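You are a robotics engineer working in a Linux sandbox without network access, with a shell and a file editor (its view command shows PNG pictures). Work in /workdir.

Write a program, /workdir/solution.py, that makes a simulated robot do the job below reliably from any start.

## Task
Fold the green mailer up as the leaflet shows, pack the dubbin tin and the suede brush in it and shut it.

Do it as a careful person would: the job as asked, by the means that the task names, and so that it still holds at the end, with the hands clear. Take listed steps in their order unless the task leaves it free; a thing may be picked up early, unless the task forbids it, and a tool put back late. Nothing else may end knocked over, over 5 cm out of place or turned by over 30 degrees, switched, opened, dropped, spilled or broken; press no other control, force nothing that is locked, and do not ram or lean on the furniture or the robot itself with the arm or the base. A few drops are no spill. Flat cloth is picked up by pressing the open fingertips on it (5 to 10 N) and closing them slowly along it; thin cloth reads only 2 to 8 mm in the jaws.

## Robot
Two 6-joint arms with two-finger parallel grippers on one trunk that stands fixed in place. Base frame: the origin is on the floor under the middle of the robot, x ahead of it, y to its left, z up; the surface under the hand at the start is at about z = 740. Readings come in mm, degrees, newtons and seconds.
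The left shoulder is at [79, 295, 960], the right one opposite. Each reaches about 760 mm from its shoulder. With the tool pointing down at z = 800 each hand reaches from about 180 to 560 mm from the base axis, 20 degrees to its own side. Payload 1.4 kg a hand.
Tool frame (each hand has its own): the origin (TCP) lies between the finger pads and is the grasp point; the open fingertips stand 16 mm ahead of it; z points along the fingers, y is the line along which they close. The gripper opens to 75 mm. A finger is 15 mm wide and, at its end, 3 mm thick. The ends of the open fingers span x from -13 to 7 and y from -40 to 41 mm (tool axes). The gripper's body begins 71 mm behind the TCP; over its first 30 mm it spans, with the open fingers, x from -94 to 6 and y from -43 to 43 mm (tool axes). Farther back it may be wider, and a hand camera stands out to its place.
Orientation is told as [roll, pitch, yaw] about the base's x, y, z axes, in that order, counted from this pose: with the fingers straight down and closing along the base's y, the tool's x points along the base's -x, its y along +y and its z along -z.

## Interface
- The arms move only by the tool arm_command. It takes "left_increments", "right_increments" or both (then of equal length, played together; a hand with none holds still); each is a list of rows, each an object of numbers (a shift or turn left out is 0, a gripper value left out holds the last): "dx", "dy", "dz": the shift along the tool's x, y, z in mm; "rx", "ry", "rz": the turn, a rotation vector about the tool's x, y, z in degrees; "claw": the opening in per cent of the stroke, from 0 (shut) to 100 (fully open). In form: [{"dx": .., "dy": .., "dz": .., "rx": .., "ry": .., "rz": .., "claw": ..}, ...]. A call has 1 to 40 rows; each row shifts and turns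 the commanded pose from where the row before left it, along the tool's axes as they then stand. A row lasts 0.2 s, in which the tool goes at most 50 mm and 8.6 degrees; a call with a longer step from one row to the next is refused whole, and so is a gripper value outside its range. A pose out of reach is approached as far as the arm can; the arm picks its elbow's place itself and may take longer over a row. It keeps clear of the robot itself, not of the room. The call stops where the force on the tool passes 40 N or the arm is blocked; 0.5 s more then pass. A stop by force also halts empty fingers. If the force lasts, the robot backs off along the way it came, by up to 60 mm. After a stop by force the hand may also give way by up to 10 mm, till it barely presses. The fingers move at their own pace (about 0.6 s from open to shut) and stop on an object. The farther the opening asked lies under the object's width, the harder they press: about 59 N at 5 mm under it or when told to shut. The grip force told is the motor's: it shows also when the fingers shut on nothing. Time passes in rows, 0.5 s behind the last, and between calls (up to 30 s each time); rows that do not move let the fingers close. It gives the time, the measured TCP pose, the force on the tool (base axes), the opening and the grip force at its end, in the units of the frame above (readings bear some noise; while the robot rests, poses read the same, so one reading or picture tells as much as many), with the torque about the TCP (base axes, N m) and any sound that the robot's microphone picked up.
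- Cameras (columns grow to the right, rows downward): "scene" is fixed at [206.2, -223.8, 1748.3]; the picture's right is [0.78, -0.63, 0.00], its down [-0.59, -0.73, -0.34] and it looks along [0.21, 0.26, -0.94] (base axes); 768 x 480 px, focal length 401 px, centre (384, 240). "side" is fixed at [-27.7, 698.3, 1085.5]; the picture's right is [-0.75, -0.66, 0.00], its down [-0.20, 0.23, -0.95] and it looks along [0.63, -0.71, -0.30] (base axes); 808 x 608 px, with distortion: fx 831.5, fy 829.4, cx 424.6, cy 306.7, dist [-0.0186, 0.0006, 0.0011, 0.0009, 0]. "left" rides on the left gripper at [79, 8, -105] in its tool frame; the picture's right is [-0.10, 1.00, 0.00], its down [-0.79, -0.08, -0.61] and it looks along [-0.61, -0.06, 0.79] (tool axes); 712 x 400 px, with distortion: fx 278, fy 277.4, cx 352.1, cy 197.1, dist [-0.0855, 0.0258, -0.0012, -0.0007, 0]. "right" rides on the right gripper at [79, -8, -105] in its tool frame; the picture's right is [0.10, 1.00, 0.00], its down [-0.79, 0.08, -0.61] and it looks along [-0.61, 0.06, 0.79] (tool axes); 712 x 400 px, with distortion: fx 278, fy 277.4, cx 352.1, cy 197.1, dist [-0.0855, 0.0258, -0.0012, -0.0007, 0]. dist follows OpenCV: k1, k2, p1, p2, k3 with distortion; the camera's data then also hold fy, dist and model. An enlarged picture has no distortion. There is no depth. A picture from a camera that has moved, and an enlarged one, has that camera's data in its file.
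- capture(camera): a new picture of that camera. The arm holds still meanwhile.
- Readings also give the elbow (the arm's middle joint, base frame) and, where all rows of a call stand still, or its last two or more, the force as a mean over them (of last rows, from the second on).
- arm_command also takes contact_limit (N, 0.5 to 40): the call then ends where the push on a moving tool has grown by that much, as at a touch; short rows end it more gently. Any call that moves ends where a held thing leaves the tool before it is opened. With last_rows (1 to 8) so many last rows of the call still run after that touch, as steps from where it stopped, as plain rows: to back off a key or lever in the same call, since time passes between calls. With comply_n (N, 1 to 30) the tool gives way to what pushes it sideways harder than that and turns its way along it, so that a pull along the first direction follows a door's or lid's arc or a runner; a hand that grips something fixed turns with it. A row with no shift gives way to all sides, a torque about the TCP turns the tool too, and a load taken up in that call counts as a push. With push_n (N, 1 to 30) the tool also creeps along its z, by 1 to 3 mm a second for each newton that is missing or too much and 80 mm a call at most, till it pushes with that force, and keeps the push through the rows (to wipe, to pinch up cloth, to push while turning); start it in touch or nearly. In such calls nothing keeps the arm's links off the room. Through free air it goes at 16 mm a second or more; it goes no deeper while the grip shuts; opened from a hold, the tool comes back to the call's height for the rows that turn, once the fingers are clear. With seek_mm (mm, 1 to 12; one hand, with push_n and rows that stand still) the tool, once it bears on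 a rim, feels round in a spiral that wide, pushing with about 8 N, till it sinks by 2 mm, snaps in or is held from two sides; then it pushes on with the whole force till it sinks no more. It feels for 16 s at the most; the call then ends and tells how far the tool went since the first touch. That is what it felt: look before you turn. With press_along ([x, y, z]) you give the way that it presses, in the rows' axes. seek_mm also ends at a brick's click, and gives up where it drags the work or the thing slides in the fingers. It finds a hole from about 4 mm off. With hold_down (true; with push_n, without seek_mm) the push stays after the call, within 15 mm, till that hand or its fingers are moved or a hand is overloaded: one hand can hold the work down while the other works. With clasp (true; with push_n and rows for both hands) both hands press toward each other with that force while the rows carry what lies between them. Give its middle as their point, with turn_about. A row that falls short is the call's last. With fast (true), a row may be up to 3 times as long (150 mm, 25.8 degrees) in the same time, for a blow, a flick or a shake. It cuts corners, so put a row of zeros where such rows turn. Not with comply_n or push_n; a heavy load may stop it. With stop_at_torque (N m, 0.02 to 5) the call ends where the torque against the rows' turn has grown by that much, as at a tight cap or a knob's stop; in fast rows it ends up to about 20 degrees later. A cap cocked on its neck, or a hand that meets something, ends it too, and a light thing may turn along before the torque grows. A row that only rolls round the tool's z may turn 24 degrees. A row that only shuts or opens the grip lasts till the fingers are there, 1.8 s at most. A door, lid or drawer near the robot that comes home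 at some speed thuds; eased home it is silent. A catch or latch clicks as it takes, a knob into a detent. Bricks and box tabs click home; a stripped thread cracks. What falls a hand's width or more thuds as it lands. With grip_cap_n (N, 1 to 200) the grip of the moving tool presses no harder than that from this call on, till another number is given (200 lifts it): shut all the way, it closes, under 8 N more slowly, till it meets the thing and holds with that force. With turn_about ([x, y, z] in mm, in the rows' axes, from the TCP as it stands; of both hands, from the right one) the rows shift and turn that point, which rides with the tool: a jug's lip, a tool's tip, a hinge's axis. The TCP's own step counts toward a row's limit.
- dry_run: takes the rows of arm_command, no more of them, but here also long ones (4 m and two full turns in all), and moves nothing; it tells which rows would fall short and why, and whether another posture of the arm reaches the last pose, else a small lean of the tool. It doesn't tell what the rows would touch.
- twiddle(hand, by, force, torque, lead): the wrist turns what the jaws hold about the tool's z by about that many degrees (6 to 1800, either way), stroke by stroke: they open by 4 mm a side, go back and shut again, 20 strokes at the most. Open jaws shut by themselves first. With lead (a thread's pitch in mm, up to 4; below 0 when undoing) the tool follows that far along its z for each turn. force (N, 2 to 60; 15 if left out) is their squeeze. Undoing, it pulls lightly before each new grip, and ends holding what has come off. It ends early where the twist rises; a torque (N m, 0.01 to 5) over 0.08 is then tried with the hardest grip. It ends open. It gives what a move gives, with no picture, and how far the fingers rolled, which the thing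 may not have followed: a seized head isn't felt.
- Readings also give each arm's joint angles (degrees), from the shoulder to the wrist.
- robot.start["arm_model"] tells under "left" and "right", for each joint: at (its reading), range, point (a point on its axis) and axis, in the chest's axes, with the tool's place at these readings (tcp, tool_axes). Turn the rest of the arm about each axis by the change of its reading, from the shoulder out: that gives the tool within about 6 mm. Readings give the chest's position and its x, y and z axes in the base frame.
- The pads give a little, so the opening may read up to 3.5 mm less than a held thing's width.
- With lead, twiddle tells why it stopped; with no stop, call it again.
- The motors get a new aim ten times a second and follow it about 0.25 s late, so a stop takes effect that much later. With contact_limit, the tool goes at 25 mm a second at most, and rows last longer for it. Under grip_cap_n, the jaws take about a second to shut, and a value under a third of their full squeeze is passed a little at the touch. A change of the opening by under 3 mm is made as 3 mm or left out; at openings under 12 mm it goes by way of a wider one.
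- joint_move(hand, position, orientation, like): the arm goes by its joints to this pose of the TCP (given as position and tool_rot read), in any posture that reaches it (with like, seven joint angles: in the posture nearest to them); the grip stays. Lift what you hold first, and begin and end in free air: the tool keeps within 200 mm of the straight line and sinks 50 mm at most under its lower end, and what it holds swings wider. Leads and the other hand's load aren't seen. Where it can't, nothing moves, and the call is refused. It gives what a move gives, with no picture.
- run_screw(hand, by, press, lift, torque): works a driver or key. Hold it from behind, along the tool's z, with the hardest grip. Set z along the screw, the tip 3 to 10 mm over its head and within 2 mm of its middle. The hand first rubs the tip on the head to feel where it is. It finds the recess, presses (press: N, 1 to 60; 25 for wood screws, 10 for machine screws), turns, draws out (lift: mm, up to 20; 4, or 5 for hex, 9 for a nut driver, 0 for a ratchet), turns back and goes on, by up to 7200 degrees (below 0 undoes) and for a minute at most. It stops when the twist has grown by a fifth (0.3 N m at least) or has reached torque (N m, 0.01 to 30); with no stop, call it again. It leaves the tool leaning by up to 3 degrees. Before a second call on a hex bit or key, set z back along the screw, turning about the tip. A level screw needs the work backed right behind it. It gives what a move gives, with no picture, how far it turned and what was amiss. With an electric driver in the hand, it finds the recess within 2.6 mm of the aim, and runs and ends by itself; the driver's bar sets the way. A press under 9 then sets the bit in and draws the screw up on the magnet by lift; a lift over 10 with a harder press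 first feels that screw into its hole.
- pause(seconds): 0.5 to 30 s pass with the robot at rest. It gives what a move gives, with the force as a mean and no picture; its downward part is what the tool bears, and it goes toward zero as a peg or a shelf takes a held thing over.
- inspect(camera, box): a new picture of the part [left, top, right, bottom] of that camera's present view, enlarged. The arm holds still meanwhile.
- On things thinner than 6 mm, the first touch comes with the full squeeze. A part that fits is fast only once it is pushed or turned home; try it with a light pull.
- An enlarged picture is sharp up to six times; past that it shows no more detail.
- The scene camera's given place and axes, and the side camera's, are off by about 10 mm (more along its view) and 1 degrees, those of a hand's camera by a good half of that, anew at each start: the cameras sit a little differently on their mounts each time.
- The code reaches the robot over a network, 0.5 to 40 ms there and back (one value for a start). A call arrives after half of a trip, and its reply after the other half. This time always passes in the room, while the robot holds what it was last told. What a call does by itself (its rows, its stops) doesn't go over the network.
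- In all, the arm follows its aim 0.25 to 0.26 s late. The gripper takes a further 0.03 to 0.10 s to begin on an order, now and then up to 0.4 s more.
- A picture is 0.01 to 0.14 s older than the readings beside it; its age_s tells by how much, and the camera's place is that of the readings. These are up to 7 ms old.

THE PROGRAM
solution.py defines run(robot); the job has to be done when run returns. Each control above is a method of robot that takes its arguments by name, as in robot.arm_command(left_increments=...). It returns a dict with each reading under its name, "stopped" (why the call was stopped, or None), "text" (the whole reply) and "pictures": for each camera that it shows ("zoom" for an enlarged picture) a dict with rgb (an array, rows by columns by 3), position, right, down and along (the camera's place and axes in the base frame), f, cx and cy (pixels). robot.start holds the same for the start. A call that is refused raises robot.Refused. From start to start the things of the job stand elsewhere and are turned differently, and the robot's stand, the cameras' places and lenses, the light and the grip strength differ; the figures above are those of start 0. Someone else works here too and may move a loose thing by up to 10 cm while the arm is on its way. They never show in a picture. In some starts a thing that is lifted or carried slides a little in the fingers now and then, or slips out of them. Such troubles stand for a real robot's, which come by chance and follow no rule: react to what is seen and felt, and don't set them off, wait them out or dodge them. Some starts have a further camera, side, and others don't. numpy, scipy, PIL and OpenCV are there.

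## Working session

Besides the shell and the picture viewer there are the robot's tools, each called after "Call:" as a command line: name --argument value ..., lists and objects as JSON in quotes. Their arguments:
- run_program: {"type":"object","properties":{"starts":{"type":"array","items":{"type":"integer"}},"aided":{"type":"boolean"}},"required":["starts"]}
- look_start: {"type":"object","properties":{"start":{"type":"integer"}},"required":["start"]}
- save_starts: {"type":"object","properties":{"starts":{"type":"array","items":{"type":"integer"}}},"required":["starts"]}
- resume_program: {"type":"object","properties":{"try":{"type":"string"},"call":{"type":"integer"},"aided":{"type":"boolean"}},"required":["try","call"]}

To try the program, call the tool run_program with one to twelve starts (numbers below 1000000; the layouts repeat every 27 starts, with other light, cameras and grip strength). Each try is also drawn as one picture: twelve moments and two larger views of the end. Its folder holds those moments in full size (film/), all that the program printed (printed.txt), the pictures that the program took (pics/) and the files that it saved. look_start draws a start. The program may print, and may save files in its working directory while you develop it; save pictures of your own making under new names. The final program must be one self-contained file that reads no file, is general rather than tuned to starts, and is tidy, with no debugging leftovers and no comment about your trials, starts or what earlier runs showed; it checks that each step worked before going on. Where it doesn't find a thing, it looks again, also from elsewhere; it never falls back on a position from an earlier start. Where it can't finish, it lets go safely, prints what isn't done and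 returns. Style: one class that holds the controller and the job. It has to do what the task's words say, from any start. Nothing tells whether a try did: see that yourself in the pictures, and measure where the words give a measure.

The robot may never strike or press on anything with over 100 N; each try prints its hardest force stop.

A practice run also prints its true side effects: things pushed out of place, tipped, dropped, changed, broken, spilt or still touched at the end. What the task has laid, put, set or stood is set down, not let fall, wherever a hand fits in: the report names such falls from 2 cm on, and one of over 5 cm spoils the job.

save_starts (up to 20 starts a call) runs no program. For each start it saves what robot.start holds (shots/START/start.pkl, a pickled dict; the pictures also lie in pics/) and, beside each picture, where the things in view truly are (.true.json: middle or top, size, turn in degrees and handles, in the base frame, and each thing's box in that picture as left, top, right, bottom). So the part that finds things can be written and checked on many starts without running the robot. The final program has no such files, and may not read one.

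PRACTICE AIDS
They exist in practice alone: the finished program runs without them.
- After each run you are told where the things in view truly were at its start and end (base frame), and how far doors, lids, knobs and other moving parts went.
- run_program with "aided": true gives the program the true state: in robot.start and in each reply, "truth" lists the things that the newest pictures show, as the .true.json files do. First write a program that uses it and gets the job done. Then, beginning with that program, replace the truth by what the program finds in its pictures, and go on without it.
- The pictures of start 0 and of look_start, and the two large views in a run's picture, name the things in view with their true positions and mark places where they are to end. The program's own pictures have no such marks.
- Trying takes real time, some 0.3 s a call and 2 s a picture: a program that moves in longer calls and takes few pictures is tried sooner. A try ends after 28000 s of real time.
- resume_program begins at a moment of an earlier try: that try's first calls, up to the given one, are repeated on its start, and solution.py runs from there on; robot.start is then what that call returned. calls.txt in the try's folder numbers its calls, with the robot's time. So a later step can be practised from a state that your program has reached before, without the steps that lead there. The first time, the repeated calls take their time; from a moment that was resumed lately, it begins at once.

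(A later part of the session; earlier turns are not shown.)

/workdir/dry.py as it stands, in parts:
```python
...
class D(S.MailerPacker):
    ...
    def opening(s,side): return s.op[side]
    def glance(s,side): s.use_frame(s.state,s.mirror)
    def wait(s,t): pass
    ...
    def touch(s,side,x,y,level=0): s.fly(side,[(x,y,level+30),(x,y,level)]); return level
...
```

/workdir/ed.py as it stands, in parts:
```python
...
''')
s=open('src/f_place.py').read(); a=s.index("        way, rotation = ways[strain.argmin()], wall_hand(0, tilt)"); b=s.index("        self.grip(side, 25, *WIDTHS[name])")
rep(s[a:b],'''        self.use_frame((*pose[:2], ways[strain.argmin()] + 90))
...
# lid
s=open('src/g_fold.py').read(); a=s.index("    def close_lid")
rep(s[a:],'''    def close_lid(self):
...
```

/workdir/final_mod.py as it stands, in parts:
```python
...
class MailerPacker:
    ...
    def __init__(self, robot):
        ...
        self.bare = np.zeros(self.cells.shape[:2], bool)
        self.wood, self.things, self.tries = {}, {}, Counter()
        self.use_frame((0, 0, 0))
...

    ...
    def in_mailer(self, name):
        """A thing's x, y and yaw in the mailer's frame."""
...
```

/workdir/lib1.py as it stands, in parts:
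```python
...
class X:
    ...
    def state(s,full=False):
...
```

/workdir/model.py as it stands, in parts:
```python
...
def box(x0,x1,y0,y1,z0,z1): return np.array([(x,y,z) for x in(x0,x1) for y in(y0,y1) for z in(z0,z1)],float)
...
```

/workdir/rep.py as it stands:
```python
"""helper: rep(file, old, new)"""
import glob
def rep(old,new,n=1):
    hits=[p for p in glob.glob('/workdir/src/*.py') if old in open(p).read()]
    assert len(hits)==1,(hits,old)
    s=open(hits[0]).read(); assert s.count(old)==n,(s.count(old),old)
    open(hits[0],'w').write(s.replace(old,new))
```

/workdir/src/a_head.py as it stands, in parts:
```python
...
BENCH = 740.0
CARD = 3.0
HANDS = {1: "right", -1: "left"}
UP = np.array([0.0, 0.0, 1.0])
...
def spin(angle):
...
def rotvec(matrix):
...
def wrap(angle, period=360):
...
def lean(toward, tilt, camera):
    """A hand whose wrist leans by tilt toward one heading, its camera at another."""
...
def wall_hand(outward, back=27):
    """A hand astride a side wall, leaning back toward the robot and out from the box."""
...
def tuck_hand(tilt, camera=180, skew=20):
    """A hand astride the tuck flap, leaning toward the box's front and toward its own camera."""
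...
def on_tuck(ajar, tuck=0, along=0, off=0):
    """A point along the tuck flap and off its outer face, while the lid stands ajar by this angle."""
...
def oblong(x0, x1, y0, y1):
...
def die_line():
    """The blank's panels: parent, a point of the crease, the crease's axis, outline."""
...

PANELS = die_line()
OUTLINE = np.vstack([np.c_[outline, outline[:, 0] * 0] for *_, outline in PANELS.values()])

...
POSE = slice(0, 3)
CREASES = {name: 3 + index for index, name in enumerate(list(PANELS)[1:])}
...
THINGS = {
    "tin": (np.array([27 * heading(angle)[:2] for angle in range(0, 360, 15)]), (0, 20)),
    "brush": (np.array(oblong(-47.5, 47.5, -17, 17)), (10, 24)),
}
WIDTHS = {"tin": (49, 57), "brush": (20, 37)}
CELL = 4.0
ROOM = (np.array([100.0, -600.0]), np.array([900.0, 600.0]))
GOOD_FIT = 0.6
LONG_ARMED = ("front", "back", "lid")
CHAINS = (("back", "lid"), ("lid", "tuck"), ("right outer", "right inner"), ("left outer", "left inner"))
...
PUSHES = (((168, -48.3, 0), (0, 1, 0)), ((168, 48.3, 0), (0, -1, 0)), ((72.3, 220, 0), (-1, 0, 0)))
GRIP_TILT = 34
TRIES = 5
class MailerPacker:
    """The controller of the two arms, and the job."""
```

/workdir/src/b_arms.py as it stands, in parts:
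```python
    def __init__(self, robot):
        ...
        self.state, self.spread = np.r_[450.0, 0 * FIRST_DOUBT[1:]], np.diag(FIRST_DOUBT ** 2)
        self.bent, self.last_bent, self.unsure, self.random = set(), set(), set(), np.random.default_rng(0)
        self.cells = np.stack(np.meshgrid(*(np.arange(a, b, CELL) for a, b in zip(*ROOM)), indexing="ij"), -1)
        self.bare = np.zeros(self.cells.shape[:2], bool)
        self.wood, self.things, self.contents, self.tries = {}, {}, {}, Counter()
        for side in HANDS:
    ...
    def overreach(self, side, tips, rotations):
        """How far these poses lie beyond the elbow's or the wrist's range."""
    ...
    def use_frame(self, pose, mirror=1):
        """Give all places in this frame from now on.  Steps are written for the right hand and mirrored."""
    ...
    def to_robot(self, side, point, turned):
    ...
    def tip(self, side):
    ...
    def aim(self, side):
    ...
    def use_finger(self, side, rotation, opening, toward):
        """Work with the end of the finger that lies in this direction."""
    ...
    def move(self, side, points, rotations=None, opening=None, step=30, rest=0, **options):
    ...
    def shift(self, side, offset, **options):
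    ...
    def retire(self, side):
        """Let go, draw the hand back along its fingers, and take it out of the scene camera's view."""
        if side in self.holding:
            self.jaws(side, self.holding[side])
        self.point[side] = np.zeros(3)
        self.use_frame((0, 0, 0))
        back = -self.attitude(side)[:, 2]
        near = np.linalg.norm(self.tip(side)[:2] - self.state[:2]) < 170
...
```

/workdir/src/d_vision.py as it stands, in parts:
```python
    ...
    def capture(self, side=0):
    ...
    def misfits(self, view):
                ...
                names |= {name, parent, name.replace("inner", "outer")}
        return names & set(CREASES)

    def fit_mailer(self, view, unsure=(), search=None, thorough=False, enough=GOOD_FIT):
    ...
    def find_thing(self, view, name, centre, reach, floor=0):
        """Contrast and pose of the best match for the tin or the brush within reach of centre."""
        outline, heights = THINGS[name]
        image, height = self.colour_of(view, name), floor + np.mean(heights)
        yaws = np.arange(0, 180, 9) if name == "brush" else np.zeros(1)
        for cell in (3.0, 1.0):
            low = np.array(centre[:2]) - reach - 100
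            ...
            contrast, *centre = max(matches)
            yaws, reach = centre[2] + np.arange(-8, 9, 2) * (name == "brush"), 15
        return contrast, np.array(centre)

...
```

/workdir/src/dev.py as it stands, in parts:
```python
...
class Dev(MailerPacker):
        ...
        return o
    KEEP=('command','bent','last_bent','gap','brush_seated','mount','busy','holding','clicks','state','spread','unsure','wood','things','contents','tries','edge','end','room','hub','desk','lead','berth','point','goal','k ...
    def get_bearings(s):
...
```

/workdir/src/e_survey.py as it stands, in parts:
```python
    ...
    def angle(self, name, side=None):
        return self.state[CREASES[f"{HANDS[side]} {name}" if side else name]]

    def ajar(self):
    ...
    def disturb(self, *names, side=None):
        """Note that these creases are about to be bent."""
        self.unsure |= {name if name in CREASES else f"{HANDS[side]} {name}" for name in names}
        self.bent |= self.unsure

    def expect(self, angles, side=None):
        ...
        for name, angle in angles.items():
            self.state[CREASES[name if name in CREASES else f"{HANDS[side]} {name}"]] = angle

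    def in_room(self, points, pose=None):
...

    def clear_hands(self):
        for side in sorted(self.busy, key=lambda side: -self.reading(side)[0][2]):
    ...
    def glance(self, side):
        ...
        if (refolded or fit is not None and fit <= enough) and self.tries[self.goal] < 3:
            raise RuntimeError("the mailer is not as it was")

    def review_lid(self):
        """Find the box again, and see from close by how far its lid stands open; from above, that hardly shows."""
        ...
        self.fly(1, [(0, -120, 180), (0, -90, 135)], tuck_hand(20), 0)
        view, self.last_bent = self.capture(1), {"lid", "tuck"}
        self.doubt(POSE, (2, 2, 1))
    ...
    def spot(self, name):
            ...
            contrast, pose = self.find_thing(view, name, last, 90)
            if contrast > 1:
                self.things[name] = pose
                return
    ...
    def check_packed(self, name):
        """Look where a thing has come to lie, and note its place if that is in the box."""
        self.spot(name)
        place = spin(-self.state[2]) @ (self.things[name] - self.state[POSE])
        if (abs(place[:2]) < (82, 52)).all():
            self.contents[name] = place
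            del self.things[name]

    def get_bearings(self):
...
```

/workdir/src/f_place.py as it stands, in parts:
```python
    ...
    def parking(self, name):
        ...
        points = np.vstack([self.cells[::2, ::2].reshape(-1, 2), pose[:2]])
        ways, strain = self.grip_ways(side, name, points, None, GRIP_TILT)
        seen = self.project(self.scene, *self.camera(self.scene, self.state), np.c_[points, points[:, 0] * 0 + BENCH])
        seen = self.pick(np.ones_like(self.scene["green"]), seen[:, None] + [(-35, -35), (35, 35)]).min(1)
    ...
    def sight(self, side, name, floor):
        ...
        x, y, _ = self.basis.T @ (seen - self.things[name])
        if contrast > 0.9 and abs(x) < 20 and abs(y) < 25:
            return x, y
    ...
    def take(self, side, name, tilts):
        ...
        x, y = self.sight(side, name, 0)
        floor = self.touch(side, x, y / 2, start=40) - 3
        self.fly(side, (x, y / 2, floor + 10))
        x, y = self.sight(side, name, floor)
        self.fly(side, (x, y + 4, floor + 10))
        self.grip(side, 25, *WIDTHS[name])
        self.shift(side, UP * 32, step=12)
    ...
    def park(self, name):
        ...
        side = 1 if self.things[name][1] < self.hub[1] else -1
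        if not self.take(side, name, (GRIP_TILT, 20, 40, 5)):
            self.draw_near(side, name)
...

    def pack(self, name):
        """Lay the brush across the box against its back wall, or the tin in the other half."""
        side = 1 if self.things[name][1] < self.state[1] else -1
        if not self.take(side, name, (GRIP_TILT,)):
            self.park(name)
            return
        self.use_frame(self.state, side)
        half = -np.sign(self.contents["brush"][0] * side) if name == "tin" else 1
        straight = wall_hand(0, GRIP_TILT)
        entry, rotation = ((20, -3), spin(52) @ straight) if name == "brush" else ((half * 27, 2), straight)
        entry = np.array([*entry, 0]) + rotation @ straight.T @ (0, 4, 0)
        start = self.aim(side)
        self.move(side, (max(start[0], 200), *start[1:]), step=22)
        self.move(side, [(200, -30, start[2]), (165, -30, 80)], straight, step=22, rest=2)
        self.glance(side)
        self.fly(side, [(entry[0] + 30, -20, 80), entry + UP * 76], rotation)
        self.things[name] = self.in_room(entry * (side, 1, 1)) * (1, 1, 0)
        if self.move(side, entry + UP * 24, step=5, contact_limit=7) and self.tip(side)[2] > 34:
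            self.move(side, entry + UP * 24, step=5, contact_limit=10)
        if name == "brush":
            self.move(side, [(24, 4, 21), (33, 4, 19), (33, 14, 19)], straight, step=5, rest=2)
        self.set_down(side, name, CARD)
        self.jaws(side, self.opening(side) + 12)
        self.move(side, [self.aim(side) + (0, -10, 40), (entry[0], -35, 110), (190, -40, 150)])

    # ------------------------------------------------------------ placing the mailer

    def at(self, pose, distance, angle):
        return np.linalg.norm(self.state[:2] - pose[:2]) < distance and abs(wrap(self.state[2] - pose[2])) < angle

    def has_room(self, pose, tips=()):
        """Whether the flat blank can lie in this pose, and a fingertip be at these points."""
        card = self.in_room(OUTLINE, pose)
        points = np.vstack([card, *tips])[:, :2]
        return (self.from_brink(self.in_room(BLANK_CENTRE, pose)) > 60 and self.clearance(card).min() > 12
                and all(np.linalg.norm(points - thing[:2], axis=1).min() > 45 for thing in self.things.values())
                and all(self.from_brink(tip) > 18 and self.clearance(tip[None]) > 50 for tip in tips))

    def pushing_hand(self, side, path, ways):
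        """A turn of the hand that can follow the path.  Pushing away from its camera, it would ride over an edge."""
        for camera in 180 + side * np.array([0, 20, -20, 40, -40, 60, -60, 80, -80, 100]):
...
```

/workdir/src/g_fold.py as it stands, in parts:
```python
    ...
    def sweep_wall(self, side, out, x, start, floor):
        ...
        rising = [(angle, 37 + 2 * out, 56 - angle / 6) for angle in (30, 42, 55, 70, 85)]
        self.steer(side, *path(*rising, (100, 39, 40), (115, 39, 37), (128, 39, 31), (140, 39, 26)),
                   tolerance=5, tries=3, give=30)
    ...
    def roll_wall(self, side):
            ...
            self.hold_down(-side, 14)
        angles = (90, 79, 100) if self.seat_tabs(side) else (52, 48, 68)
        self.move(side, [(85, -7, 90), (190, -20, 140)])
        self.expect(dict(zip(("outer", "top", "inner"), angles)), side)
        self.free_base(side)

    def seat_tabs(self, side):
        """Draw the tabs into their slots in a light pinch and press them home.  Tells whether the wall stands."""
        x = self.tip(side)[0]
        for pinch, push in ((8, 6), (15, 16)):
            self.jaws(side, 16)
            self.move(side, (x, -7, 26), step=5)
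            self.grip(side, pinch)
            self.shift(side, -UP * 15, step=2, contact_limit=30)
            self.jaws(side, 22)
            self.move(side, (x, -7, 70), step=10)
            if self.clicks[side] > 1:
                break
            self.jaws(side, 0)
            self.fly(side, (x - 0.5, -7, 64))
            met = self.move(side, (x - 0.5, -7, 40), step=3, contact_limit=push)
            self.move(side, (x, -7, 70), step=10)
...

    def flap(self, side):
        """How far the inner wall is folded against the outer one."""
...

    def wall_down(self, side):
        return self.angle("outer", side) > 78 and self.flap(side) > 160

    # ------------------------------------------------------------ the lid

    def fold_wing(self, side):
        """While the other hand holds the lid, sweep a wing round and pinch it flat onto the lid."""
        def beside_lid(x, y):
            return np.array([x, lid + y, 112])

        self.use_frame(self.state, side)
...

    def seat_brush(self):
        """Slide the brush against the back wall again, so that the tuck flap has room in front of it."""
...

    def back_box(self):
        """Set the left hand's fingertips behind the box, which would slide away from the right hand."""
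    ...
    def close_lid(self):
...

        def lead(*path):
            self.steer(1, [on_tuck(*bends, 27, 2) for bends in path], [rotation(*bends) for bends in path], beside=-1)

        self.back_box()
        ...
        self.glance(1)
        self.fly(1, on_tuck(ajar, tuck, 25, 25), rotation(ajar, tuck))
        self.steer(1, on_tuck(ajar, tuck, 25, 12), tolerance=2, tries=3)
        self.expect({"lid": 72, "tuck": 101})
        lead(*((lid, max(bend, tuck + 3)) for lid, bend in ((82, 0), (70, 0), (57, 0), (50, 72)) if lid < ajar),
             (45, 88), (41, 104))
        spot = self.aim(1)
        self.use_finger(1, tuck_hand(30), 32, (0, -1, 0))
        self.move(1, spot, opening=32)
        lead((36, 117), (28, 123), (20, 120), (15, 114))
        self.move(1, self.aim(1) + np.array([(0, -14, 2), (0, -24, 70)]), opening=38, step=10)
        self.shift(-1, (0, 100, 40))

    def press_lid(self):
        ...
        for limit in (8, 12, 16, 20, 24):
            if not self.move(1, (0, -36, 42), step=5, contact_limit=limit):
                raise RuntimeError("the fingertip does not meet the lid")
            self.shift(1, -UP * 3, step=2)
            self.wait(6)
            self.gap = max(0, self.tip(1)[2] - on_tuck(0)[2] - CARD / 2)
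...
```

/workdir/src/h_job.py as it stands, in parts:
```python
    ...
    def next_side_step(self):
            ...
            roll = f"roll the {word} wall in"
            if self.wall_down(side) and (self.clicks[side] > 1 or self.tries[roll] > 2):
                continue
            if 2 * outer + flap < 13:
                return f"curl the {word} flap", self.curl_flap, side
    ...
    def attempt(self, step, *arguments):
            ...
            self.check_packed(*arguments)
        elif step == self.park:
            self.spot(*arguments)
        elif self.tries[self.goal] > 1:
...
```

```bash
cd /workdir && cp -r src src_089 && cat > ed7.py <<'E'
from rep import rep
# ---- locked creases
rep("""        self.bent, self.last_bent, self.unsure, self.random = set(), set(), set(), np.random.default_rng(0)
""","""        self.bent, self.last_bent, self.unsure, self.locked = set(), set(), set(), set()
        self.random = np.random.default_rng(0)
""")
rep("""        self.unsure |= {name if name in CREASES else f"{HANDS[side]} {name}" for name in names}
""","""        self.unsure |= {crease(name, side) for name in names} - self.locked
""")
rep("""            self.state[CREASES[name if name in CREASES else f"{HANDS[side]} {name}"]] = angle
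""","""            self.state[CREASES[crease(name, side)]] = angle

    def lock(self, angles, side=None):
        \"\"\"Note that the tabs now hold these creases at these angles.\"\"\"
        self.expect(angles, side)
        self.locked |= {crease(name, side) for name in angles}
        self.bent, self.last_bent = self.bent - self.locked, self.last_bent - self.locked
        slots = [CREASES[name] for name in self.locked]
        self.spread[slots] = self.spread[:, slots] = 0
        self.doubt(slots, 0.3)
""")
rep("""        return self.state[CREASES[f"{HANDS[side]} {name}" if side else name]]
""","""        return self.state[CREASES[crease(name, side)]]
""")
rep("""PANELS = die_line()
""","""def crease(name, side):
    \"\"\"The full name of a crease, which has a side unless there is only one of its kind.\"\"\"
    return name if name in PANELS else f"{HANDS[side]} {name}"


PANELS = die_line()
""")
rep("        return names & set(CREASES)\n","        return names & (set(CREASES) - self.locked)\n")
rep("""        view, self.last_bent = self.capture(1), {"lid", "tuck"}""","""        view, self.last_bent = self.capture(1), {"lid", "tuck"}""")
rep("""            if self.wall_down(side) and (self.clicks[side] > 1 or self.tries[roll] > 2):
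                continue
""","""            if crease("outer", side) in self.locked:
                continue
""")
rep("""        elif step == self.park:
""","""        elif step == self.roll_wall:
            self.check_wall(*arguments)
        elif step == self.park:
""")
rep("""    def wall_down(self, side):
        return self.angle("outer", side) > 78 and self.flap(side) > 160
""","""    def wall_down(self, side):
        return self.angle("outer", side) > 78 and self.flap(side) > 160

    def check_wall(self, side):
        \"\"\"A side wall is done once it is seen to stand and both its tabs have clicked, or it stays down for good.\"\"\"
        if self.clicks[side] > 1 and self.angle("outer", side) > 72 or self.wall_down(side) and self.tries[self.goal] > 2:
            self.lock(dict(FINISHED_WALL), side)
            if crease("outer", -side) in self.locked:
                self.lock({"front": 89.5, "back": 90.3})
""".replace("dict(FINISHED_WALL)",'{"front ear": 90, "back ear": 90, "outer": 90, "top": 80, "inner": 99}'))
# ---- tabs
rep(open('src/g_fold.py').read().split('        angles = (90, 79, 100) if self.seat_tabs')[1].split('    def flap(')[0].join(['        angles = (90, 79, 100) if self.seat_tabs','']),
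'''        self.seat_tabs(side)
        self.move(side, [(85, -7, 90), (190, -20, 140)])
        self.expect(dict(zip(("outer", "top", "inner"), (90, 80, 99) if self.clicks[side] else (52, 50, 64))), side)
        self.free_base(side)

    def seat_tabs(self, side):
        """Draw the inner wall down in a light pinch until its tabs click into their slots."""
        x = self.tip(side)[0]
        for pinch in (8, 13, 18, 24):
            if self.clicks[side] > 1:
                break
            self.jaws(side, 16)
            self.move(side, (x, -7, 26), step=5)
            self.grip(side, pinch)
            if self.clicks[side] < 2:
                self.shift(side, -UP * 15, step=2, contact_limit=24)
        self.jaws(side, 22)
        self.move(side, (x, -7, 70), step=10)

''')
# ---- front and back walls
rep("(100, 39, 40), (115, 39, 37), (128, 39, 31)","(100, 35 + out, 40), (115, 36 + out, 37), (128, 38, 31)")
# ---- lid
rep("""        def lead(*path):
            self.steer(1, [on_tuck(*bends, 27, 2) for bends in path], [rotation(*bends) for bends in path], beside=-1)
""","""        def lead(along, *path):
            self.steer(1, [on_tuck(*bends, along, 2) for bends in path], [rotation(*bends) for bends in path], -1)

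        def change_finger(toward, opening):
            self.use_finger(1, tuck_hand(30), self.opening(1), (0, toward, 0))
            spot = self.aim(1)
            self.use_finger(1, tuck_hand(30), opening, (0, toward, 0))
            self.move(1, spot, opening=opening)
""")
rep("""        self.fly(1, on_tuck(ajar, tuck, 25, 25), rotation(ajar, tuck))
        self.steer(1, on_tuck(ajar, tuck, 25, 12), tolerance=2, tries=3)
        self.expect({"lid": 72, "tuck": 101})
        lead(*((lid, max(bend, tuck + 3)) for lid, bend in ((82, 0), (70, 0), (57, 0), (50, 72)) if lid < ajar),
             (45, 88), (41, 104))
        spot = self.aim(1)
        self.use_finger(1, tuck_hand(30), 32, (0, -1, 0))
        self.move(1, spot, opening=32)
        lead((36, 117), (28, 123), (20, 120), (15, 114))
        self.move(1, self.aim(1) + np.array([(0, -14, 2), (0, -24, 70)]), opening=38, step=10)
        self.shift(-1, (0, 100, 40))
""","""        self.fly(1, on_tuck(ajar, tuck, 23, 25), rotation(ajar, tuck))
        self.steer(1, on_tuck(ajar, tuck, 23, 12), tolerance=2, tries=3)
        self.expect({"lid": 88, "tuck": 90})
        lead(23, *((lid, max(bend, tuck + 3)) for lid, bend in ((82, 0), (70, 0), (57, 0), (50, 72)) if lid < ajar),
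             (45, 88))
        lead(27, (41, 104))
        change_finger(-1, 32)
        lead(27, (36, 117), (28, 123), (20, 120), (15, 114))
        self.use_finger(1, tuck_hand(30), 32, (0, 1, 0))
        self.move(1, self.tip(1) - UP * 4, tuck_hand(14), step=10)
        change_finger(1, 56)
        self.move(1, (0, -26, 46), step=4, contact_limit=8)
        self.wait(4)
        self.move(1, self.tip(1) + (0, -10, 70), step=10)
        self.shift(-1, (0, 100, 40))
""")
rep("""            if not self.move(1, (0, -36, 42), step=5, contact_limit=limit):
                raise RuntimeError("the fingertip does not meet the lid")
            self.shift(1, -UP * 3, step=2)
""","""            if not self.move(1, (0, -36, 34), step=5, contact_limit=limit) or self.tip(1)[2] < 39:
                raise RuntimeError("the fingertip does not meet the lid")
            self.shift(1, -UP * 3, step=2)
""")
s=open('src/g_fold.py').read(); a=s.index('    def seat_brush'); b=s.index('    def back_box'); open('src/g_fold.py','w').write(s[:a]+s[b:])
# ---- things
rep("GRIP_TILT = 34","GRIP_TILT = 41")
rep("""        floor = self.touch(side, x, y / 2, start=40) - 3
        self.fly(side, (x, y / 2, floor + 10))
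        x, y = self.sight(side, name, floor)
        self.fly(side, (x, y + 4, floor + 10))
""","""        floor = self.touch(side, x, y, start=40) - 3
        self.fly(side, (x, y, floor + 70))
        x, y = self.sight(side, name, floor)
        self.fly(side, [(x, y + 4, floor + 36), (x, y + 4, floor + 10)])
""")
rep("if contrast > 0.9 and abs(x) < 20 and abs(y) < 25:","if contrast > SIGHTED and abs(x) < 20 and abs(y) < 25:")
rep("            if contrast > 1:\n","            if contrast > SIGHTED:\n",2)
rep("GOOD_FIT = 0.6\n","GOOD_FIT, SIGHTED = 0.6, 0.9\n")
rep("(GRIP_TILT, 20, 40, 5)","(GRIP_TILT, 30, 18, 5)")
s=open('src/f_place.py').read(); a=s.index('    def pack('); b=s.index('    # ------------------------------------------------------------ placing')
open('src/f_place.py','w').write(s[:a]+'''    def pack(self, name):
        """Lower a thing into the box, the brush slantwise for the sake of room, and stow it."""
        side = 1 if self.things[name][1] < self.state[1] else -1
        if not self.take(side, name, (GRIP_TILT,)):
            self.park(name)
            return
        self.use_frame(self.state, side)
        x, slant = (18 * side, spin(56)) if name == "brush" else (STOWAGE[name][0] * side, spin(0))
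        entry, start = (x, 0, 0) + slant @ (0, 4, 0), self.aim(side)
        self.move(side, (max(start[0], 200), *start[1:]), step=22)
        self.move(side, [(200, -30, start[2]), (165, -30, 80)], wall_hand(0, GRIP_TILT), step=22, rest=2)
        self.glance(side)
        self.fly(side, [(x + 30, -15, 80), entry + UP * 76], slant @ wall_hand(0, GRIP_TILT))
        self.things[name] = self.in_room((x * side, 0, 0)) * (1, 1, 0)
        if self.move(side, entry + UP * 24, step=5, contact_limit=7) and self.tip(side)[2] > 34:
            self.move(side, entry + UP * 24, step=5, contact_limit=10)
        self.stow(side, name)
        self.move(side, (190, -30, 150))

    def stow(self, side, name):
        """Carry the thing in the hand low over the box's floor to the back wall, and leave it there."""
        x, y = STOWAGE[name]
        x *= self.mirror
        self.move(side, [(x, 4, 21), (x, y, 19)], wall_hand(0, GRIP_TILT), step=5, rest=2)
        self.set_down(side, name, CARD)
        self.jaws(side, self.opening(side) + 12)
        self.move(side, [self.aim(side) + (0, -10, 40), (x, -30, 110)])

    def seat_brush(self):
        """Stow the brush again.  It creeps while the box is slid, and the tuck flap needs the gap in front of it."""
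        self.use_frame(self.state)
        self.fly(1, [(25, -110, 160), (25, -25, 100)], wall_hand(0, GRIP_TILT), 50)
        contrast, seen = self.find_thing(self.glance(1), "brush", self.in_room((25, 0, 0)), 30, CARD)
        if contrast < SIGHTED:
            raise RuntimeError("the brush cannot be made out")
        x, y, slant = self.in_mailer(seen)
        slant = spin(wrap(slant + 90, 180))
        spot = (x, np.clip(y, -4, 4), 0) + slant @ (0, 4, 0)
        self.fly(1, [spot + UP * 70, spot + UP * 40], slant @ wall_hand(0, GRIP_TILT))
        self.move(1, spot + UP * 13, step=4, contact_limit=8)
        self.grip(1, 25, *WIDTHS["brush"])
        self.shift(1, UP * 8, step=4)
        self.stow(1, "brush")
        self.brush_seated = True

'''+s[b:])
rep("""WIDTHS = {""","""TIPPED_BRUSH = (np.array(oblong(-47.5, 47.5, -7, 7)), (0, 34))
STOWAGE = {"tin": (-27, 24), "brush": (32, 14)}
WIDTHS = {""")
rep("""            raise RuntimeError("the mailer is not as it was")
""","""            raise RuntimeError("the mailer is not as it was")
        return view
""")
rep("""        place = spin(-self.state[2]) @ (self.things[name] - self.state[POSE])
        if (abs(place[:2]) < (82, 52)).all():
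            self.contents[name] = place
            del self.things[name]
""","""        if (abs(self.in_mailer(self.things[name])[:2]) < (82, 52)).all():
            del self.things[name]
""")
rep("Look where a thing has come to lie, and note its place if that is in the box.","Look where a thing has come to lie; in the box, it is done with.")
rep("""    def clear_hands(self):""","""    def in_mailer(self, pose):
        return spin(-self.state[2]) @ (pose - self.state[POSE])

    def clear_hands(self):""")
rep("self.wood, self.things, self.contents, self.tries = {}, {}, {}, Counter()","self.wood, self.things, self.tries = {}, {}, Counter()")
rep("""        outline, heights = THINGS[name]
        image, height = self.colour_of(view, name), floor + np.mean(heights)
        yaws = np.arange(0, 180, 9) if name == "brush" else np.zeros(1)
""","""        image = self.colour_of(view, name)
        if name == "tin":
            return self.find_shape(view, image, *THINGS[name], [0], centre, reach, floor)
        return max((self.find_shape(view, image, *shape, range(0, 180, 9), centre, reach, floor)
                    for shape in (THINGS[name], TIPPED_BRUSH)), key=lambda match: match[0])

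    def find_shape(self, view, image, outline, heights, yaws, centre, reach, floor):
        \"\"\"Contrast and pose of the best match for an upright prism, first on a coarse grid and then on a fine one.\"\"\"
        height = floor + np.mean(heights)
""")
rep("""            yaws, reach = centre[2] + np.arange(-8, 9, 2) * (name == "brush"), 15
""","""            yaws, reach = centre[2] + np.arange(-8, 9, 2) if len(yaws) > 1 else yaws, 15
""")
rep("""        ways, strain = self.grip_ways(side, name, points, None, GRIP_TILT)
""","""        ways, strain = self.grip_ways(side, name, points - (25, 0), None, GRIP_TILT)
        strain = np.maximum(strain, self.grip_ways(side, name, points + (0, 20 * side), None, GRIP_TILT)[1])
""")
rep("""        \"\"\"Let go, draw the hand back along its fingers, and take it out of the scene camera's view.\"\"\"
        if side in self.holding:
            self.jaws(side, self.holding[side])
        self.point[side] = np.zeros(3)
        self.use_frame((0, 0, 0))
""","""        \"\"\"Set down or let go of what the hand holds, draw it back, and take it out of the scene camera's view.\"\"\"
        self.point[side] = np.zeros(3)
        self.use_frame((0, 0, 0))
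        if side in self.holding:
            self.wait(1)
            with suppress(RuntimeError):
                if self.opening(side) > WIDTHS["brush"][0]:
                    self.move(side, self.tip(side) * (1, 1, 0), step=4, contact_limit=5)
            self.jaws(side, self.holding[side])
""")
rep("""    KEEP=('command','bent',""","""    KEEP=('command','locked','bent',""")
E
python3 ed7.py && python3 mk.py final && cat dry.py | cut -c1-200 | head -20
```

```text
"""offline: run steps of the real program on an ideal robot; report clearances.  import dry; dry.go(pose, angles, 'step', args)"""
import os,pickle,sys,importlib,numpy as np,glob
import model as M
from scipy.spatial.transform import Rotation as Rot
src=''.join(open(f).read() for f in sorted(glob.glob('/workdir/src/?_*.py'))); S=type(sys)('S'); exec(compile(src,'S','exec'),S.__dict__)
NM={'front':'F','back':'B','lid':'lid','tuck':'tuck'}
for w in('left','right'): NM.update({f'{w} front ear':w[0]+'fe',f'{w} back ear':w[0]+'be',f'{w} outer':w[0].upper()+'O',f'{w} top':w[0].upper()+'T',f'{w} inner':w[0].upper()+'I',f'{w} wing':w[0]+'w'})
class Rb: start=pickle.load(open('/workdir/shots/0/start.pkl','rb')); Refused=ValueError
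class D(S.MailerPacker):
    def __init__(s,pose,A,lim=8,show=(),fing=False):
        s.op={1:0,-1:0}; s.command={k:(np.array([310,-400*k,971.]),S.DOWN) for k in(1,-1)}; c=dict(s.command); super().__init__(Rb); s.q={1:None,-1:None}
        s.state[:3]=pose; s.goal=''; s.lim=lim; s.n=0; s.show=show; s.fing=fing; s.ims=[]; s.arm={}; s.edge=250; s.lead=1
        for n,k in S.CREASES.items(): s.state[k]=A.get(NM[n],0)
    def reading(s,side): return s.command[side]
    def opening(s,side): return s.op[side]
    def glance(s,side): s.use_frame(s.state,s.mirror)
    def wait(s,t): pass
    def check_grip(s,*a): pass
    def bear_down(s,*a,**k): pass
    def place_arm(s,side,p): s.command[side]=(p+S.UP*756,S.DOWN); s.busy.discard(side); s.arm.pop(side,None)
```

```bash
cd /workdir && grep -n "if RESUME:" -A1 src/dev.py | sed -n 2p | cut -c200-600; cat > st2.py <<'E'
import st,glob,sys,numpy as np,time
S=st.S; seen=set()
for r in sorted(glob.glob('runs/08[0-9]_start*')+glob.glob('runs/07[4-9]_start*'),reverse=True):
    n=int(r.split('start')[1])%27
    if n in seen: continue
    try: s=st.load(r[5:],0)
    except Exception as e: continue
    if not hasattr(s,'berth') or len(s.things)<2: continue
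    seen.add(n)
    if len(s.state)!=49: s.state=np.r_[s.state[:19],np.zeros(30)]; s.spread=np.eye(49)
    t=time.time(); o=st.plan(s); s.state[:3]=*s.desk,-90; s.state[3:5]=90
    ok=[]
    for name,p in s.things.items():
        side=1 if p[1]<s.state[1] else -1; ok.append('%s %.0f'%(name,s.grip_ways(side,name,p[:2],p[2],S.GRIP_TILT)[1].min()))
    import re
    print(n,re.sub(r'T[lr]c\d+\[[^=]*=','T',o),ok,'%.0fs'%(time.time()-t))
print(sorted(set(range(27))-seen))
E
python3 st2.py 2>&1 | tr -s ' ' | cut -c1-260
```

```text
.float32); s.scene=s.prepare(p); s.reply=s.robot.start; s.desk[0]=445; return
9 tin[469 291 0]>[500 328 180] brush[ 560 -201 164]>[ 612 -240 180] T[332 36 -34] T[311 43 -2] D[420 0] ['tin 4', 'brush 6'] 6s
7 tin[557 267 0]>[636 336 180] brush[ 494 -252 16]>[ 508 -320 180] D[437 -67] T[ 440 -154 7] brush[ 508 -320 180]>[ 556 -368 180] D[420 0] ['tin 4', 'brush 8'] 7s
5 tin[326 243 0]>[300 304 120] brush[ 594 -211 135]>[ 636 -256 180] T[ 352 -103 -47] T[321 -90 1] D[420 0] ['tin 59', 'brush 4'] 5s
26 brush[ 325 -186 164]>[ 324 -256 135] T[435 21 -2] ['tin 2', 'brush 54'] 3s
25 brush[ 339 -332 81]>[ 524 -392 165] T[ 426 -126 2] D[420 0] ['tin 2', 'brush 4'] 4s
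24 tin[285 194 0]>[540 248 165] brush[ 366 -398 81]>[ 364 -432 135] T[ 349 -246 -26] brush[ 364 -432 135]>[ 268 -472 75] D[ 330 -147] T[ 364 -108 2] D[388 0] ['tin 6', 'brush 65'] 8s
22 tin[457 162 0]>[596 192 165] brush[ 376 -391 65]>[ 372 -432 165] T[ 436 -148 13] D[420 0] ['tin 4', 'brush 8'] 5s
20 tin[496 296 0]>[660 336 180] brush[ 722 -233 119]>[ 708 -232 180] D[ 395 -104] T[380 -84 -34] T[427 -38 2] D[444 0] ['tin 3', 'brush 6'] 7s
11 brush[ 401 -184 76]>[ 364 -320 135] T[457 28 160] D[413 64] T[401 99 180] D[420 41] ['tin 7', 'brush 41'] 6s
0 brush[ 562 -123 65]>[ 628 -152 195] T[ 385 120 -165] T[ 403 96 -181] ['tin 1', 'brush 0'] 4s
6 tin[581 160 0]>[604 184 165] brush[ 308 -273 99]>[ 308 -304 240] T[341 -94 -50] brush[ 308 -304 240]>[ 292 -336 240] T[408 -51 -6] D[420 0] ['tin 3', 'brush 69'] 7s
4 D[420 85] ['tin 7', 'brush 59'] 2s
3 tin[564 214 0]>[588 232 165] brush[ 509 -292 36]>[ 524 -320 180] T[389 -53 -53] T[359 -37 -5] D[420 0] ['tin 7', 'brush 2'] 5s
2 brush[ 412 -177 122]>[ 452 -272 180] T[307 99 -35] tin[312 375 0]>[316 408 255] T[294 105 -15] D[391 -25] T[409 -1 1] ['tin 52', 'brush 4'] 7s
18 tin[354 301 0]>[356 328 135] brush[ 346 -264 162]>[ 308 -352 105] D[388 0] ['tin 35', 'brush 63'] 4s
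17 brush[ 736 -155 153]>[ 700 -176 195] T[429 78 -56] T[414 91 -28] tin[424 370 0]>[524 392 195] T[400 96 -8] D[444 0] ['tin 4', 'brush 4'] 6s
14 tin[499 84 0]>[596 184 165] brush[ 587 -407 85]>[ 604 -448 165] D[424 -82] T[412 -24 179] ['tin 3', 'brush 0'] 5s
19 tin[549 175 0]>[596 200 165] T[ 454 -166 -15] brush[ 550 -359 45]>[ 548 -392 165] T[ 471 -142 1] D[420 0] ['tin 4', 'brush 4'] 5s
[1, 8, 10, 12, 13, 15, 16, 21, 23]
```

```bash
cd /workdir && cat > t11.py <<'E'
import refit,json,cv2,numpy as np,time
m,v,D=refit.load('089_start20',10); m.state=D['after']
for f,c,r in (('113_zoom',(620,-320),90),('114_scene',(500,0),400),('067_zoom',(610,-280),90)):
    p=json.load(open(f'runs/089_start20/pics/{f}.json')); p['rgb']=cv2.imread(f'runs/089_start20/pics/{f}.png')[...,::-1]
    t=time.time(); print(f,m.find_thing(m.prepare(p),'brush',c,r),time.time()-t)
E
python3 t11.py
```

```text
113_zoom (np.float32(1.1010139), array([ 632., -325.,   -6.])) 0.14830565452575684
114_scene (np.float32(1.026098), array([ 633., -326.,   -4.])) 0.2936067581176758
067_zoom (np.float32(1.7694824), array([ 609., -277.,  119.])) 0.14553213119506836
```

```bash
cd /workdir && cat > ed8.py <<'E'
from rep import rep
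rep("s.reply=s.robot.start; s.desk[0]=445; return","s.reply=s.robot.start; [s.lock({'front ear':90,'back ear':90,'outer':90,'top':80,'inner':99},k) or (crease('outer',-k) in s.locked and s.lock({'front':89.5,'back':90.3})) for k in HANDS if 'locked' not in D and s.angle('outer',k)>80]; return")
E
python3 ed8.py; cat > solution.py <<E
$(cat src/?_*.py | sed '/^def run(robot)/,$d')
import pickle
def run(robot):
    s=MailerPacker(robot); out=[]
    s.place_arm(1,np.array([310.,-400,215.]))
    for x in (260,300,340,380):
        for y in (-170,-240,-310,-380,-450):
            for way in range(60,300,20):
                R=lean(way,41,way); p=np.array([x,y,10.])
                if s.twist(1,p,R)>100 or s.overreach(1,p+UP*BENCH,R)>0: continue
                rows=[]; here,facing=s.command[1]
                for z in (170,75,10):
                    there,nf=s.to_robot(1,np.array([x,y,z*1.]),R)
                    rows.append(dict(zip(("dx","dy","dz","rx","ry","rz"),np.r_[facing.T@(there-here),rotvec(facing.T@nf)].tolist()))); here,facing=there,nf
                r=robot.dry_run(right_increments=rows)
                out.append((x,y,way,bool(s.can_work(1,p,R)),r['text']))
    pickle.dump(out,open('dry.pkl','wb'))
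E
python3 -c "compile(open('solution.py').read(),'s','exec')"
```

```text
(no output)
```

Call:
run_program --starts '[5]'

```text
start 5: the program ran to its end; ended at 4 s after 152 calls; force stops 0; side effects: none; picture: runs/090_start5/film.png
truly, at the start (base frame, mm): green mailer middle [386.0, -54.0, 741.0], turned -80.0 degrees; dubbin tin middle [326.0, 242.0, 750.0], turned -58.0 degrees; green mailer inside top [390.0, -54.0, 743.0], turned -80.0 degrees; suede brush middle [597.0, -214.0, 752.0], turned 134.0 degrees; boot stud middle [458.0, -600.0, 870.0], turned -90.0 degrees; green mailer left inner wall middle [356.0, 111.0, 741.0], turned to 0.0 degrees (shut 90.0, open 0.0); green mailer left wall top middle [361.0, 84.0, 741.0], turned to 0.0 degrees (shut 90.0, open 0.0); worn stud middle [502.0, -600.0, 866.0], turned -90.0 degrees; green mailer left outer wall middle [366.0, 57.0, 741.0], turned to -0.0 degrees (shut 90.0, open 0.0); green mailer left front ear middle [291.0, 38.0, 741.0], turned to -0.0 degrees (shut 90.0, open 0.0); scrap tray middle [410.0, -465.0, 752.0], turned -90.0 degrees; green mailer left back ear middle [442.0, 66.0, 741.0], turned to 0.0 degrees (shut 90.0, open 0.0); green mailer front wall middle [310.0, -68.0, 741.0], turned to 0.0 degrees (shut 90.0, open 0.0); green mailer back wall middle [463.0, -40.0, 741.0], turned to -0.0 degrees (shut 90.0, open 0.0); green mailer left lid wing middle [522.0, 67.0, 741.0], turned to 0.0 degrees (shut 90.0, open 0.0); green mailer lid middle [538.0, -26.0, 741.0], turned to -0.0 degrees (shut 90.0, open 0.0)
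truly, at the end (base frame, mm): green mailer middle [386.0, -54.0, 741.0], turned -80.0 degrees; dubbin tin middle [326.0, 242.0, 750.0], turned -58.0 degrees; green mailer inside top [390.0, -54.0, 743.0], turned -80.0 degrees; suede brush middle [597.0, -214.0, 752.0], turned 134.0 degrees; green mailer left inner wall middle [356.0, 111.0, 741.0], turned to 0.0 degrees (shut 90.0, open 0.0); green mailer left wall top middle [361.0, 84.0, 741.0], turned to 0.0 degrees (shut 90.0, open 0.0); green mailer left outer wall middle [366.0, 57.0, 741.0], turned to -0.0 degrees (shut 90.0, open 0.0); green mailer left front ear middle [291.0, 38.0, 741.0], turned to -0.0 degrees (shut 90.0, open 0.0); green mailer left back ear middle [442.0, 66.0, 741.0], turned to 0.0 degrees (shut 90.0, open 0.0); scrap tray middle [410.0, -465.0, 752.0], turned -90.0 degrees; boot stud middle [458.0, -600.0, 870.0], turned -90.0 degrees; green mailer front wall middle [310.0, -68.0, 741.0], turned to 0.0 degrees (shut 90.0, open 0.0); green mailer back wall middle [463.0, -40.0, 741.0], turned to -0.0 degrees (shut 90.0, open 0.0); green mailer left lid wing middle [522.0, 67.0, 741.0], turned to 0.0 degrees (shut 90.0, open 0.0); worn stud middle [502.0, -600.0, 866.0], turned -90.0 degrees; green mailer right inner wall middle [416.0, -220.0, 741.0], turned to 0.0 degrees (shut 90.0, open 0.0)
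truly, parts that move: green mailer left inner wall turns from 90 (shut) to 0 (open) degrees: 0 at the start, 0 to 0 on the way, 0 at the end; green mailer left wall top turns from 90 (shut) to 0 (open) degrees: 0 at the start, 0 to 0 on the way, 0 at the end; green mailer left outer wall turns from 90 (shut) to 0 (open) degrees: -0 at the start, -0 to -0 on the way, -0 at the end; green mailer left front ear turns from 90 (shut) to 0 (open) degrees: -0 at the start, -0 to -0 on the way, -0 at the end; green mailer left back ear turns from 90 (shut) to 0 (open) degrees: 0 at the start, 0 to 0 on the way, 0 at the end; green mailer front wall turns from 90 (shut) to 0 (open) degrees: 0 at the start, 0 to 0 on the way, 0 at the end; green mailer back wall turns from 90 (shut) to 0 (open) degrees: -0 at the start, -0 to -0 on the way, -0 at the end; green mailer left lid wing turns from 90 (shut) to 0 (open) degrees: 0 at the start, 0 to 0 on the way, 0 at the end
```

```bash
cd /workdir && ls && python3 -c "
import pickle
d=pickle.load(open('runs/090_start5/dry.pkl','rb'))
print(len(d))
for r in d[:3]: print(r)
"
```

```text
build.py
dbg.py
dry.py
e.py
e1.py
e2.py
e3.py
e4.py
e5.py
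e6.py
ed.py
ed1.py
ed2.py
ed3.py
ed4.py
ed5.py
ed6.py
ed7.py
ed8.py
exp.py
final_mod.py
geo0.py
geo1.py
he.npy
he.py
he2.py
lay.py
lg.sh
lib0.py
lib1.py
lidtest.py
m1.py
m2.py
mk.py
model.py
oracle.py
oracle088_0.pkl
oracle088_1.pkl
oreg.pkl
oreg.py
oreg2.py
oreg3.py
ostat.py
pics
rect.py
refit.py
rep.py
replay.py
replay0.25,0.7.pkl
replay2.py
runs
sceneval.pkl
sceneval.py
shots
show.sh
solution.py
src
src_074
src_080
src_086
src_088
src_089
st.py
st2.py
start0
t.png
t1.py
t10.py
t11.py
t2.py
t3.py
t4.py
t5.py
t6.py
t7.py
t8.py
t9.py
tb.py
tile.py
tk.py
tk2.py
tk3.py
v
151
(260, -170, 120, True, "right hand would fall short: row 2, 3 (row 2: the arm would meet the robot's body; short by 12.0 mm and 0.0 degrees; no clear posture reaches the last pose from here; it does with the tool turned by [5.0, 12.0, -7.0] degrees about the base axes)")
(260, -170, 140, False, "right hand would fall short: row 2, 3 (row 2: the arm would meet the robot's body; short by 14.0 mm and 0.0 degrees; no clear posture reaches the last pose from here; it does with the tool turned by [-17.0, 15.0, -20.0] degrees about the base axes)")
(260, -170, 160, False, "right hand would fall short: row 2, 3 (row 2: the arm would meet the robot's body; short by 12.0 mm and 0.0 degrees; no clear posture reaches the last pose from here; it does with the tool turned by [-11.0, -7.0, -7.0] degrees about the base axes)")
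```

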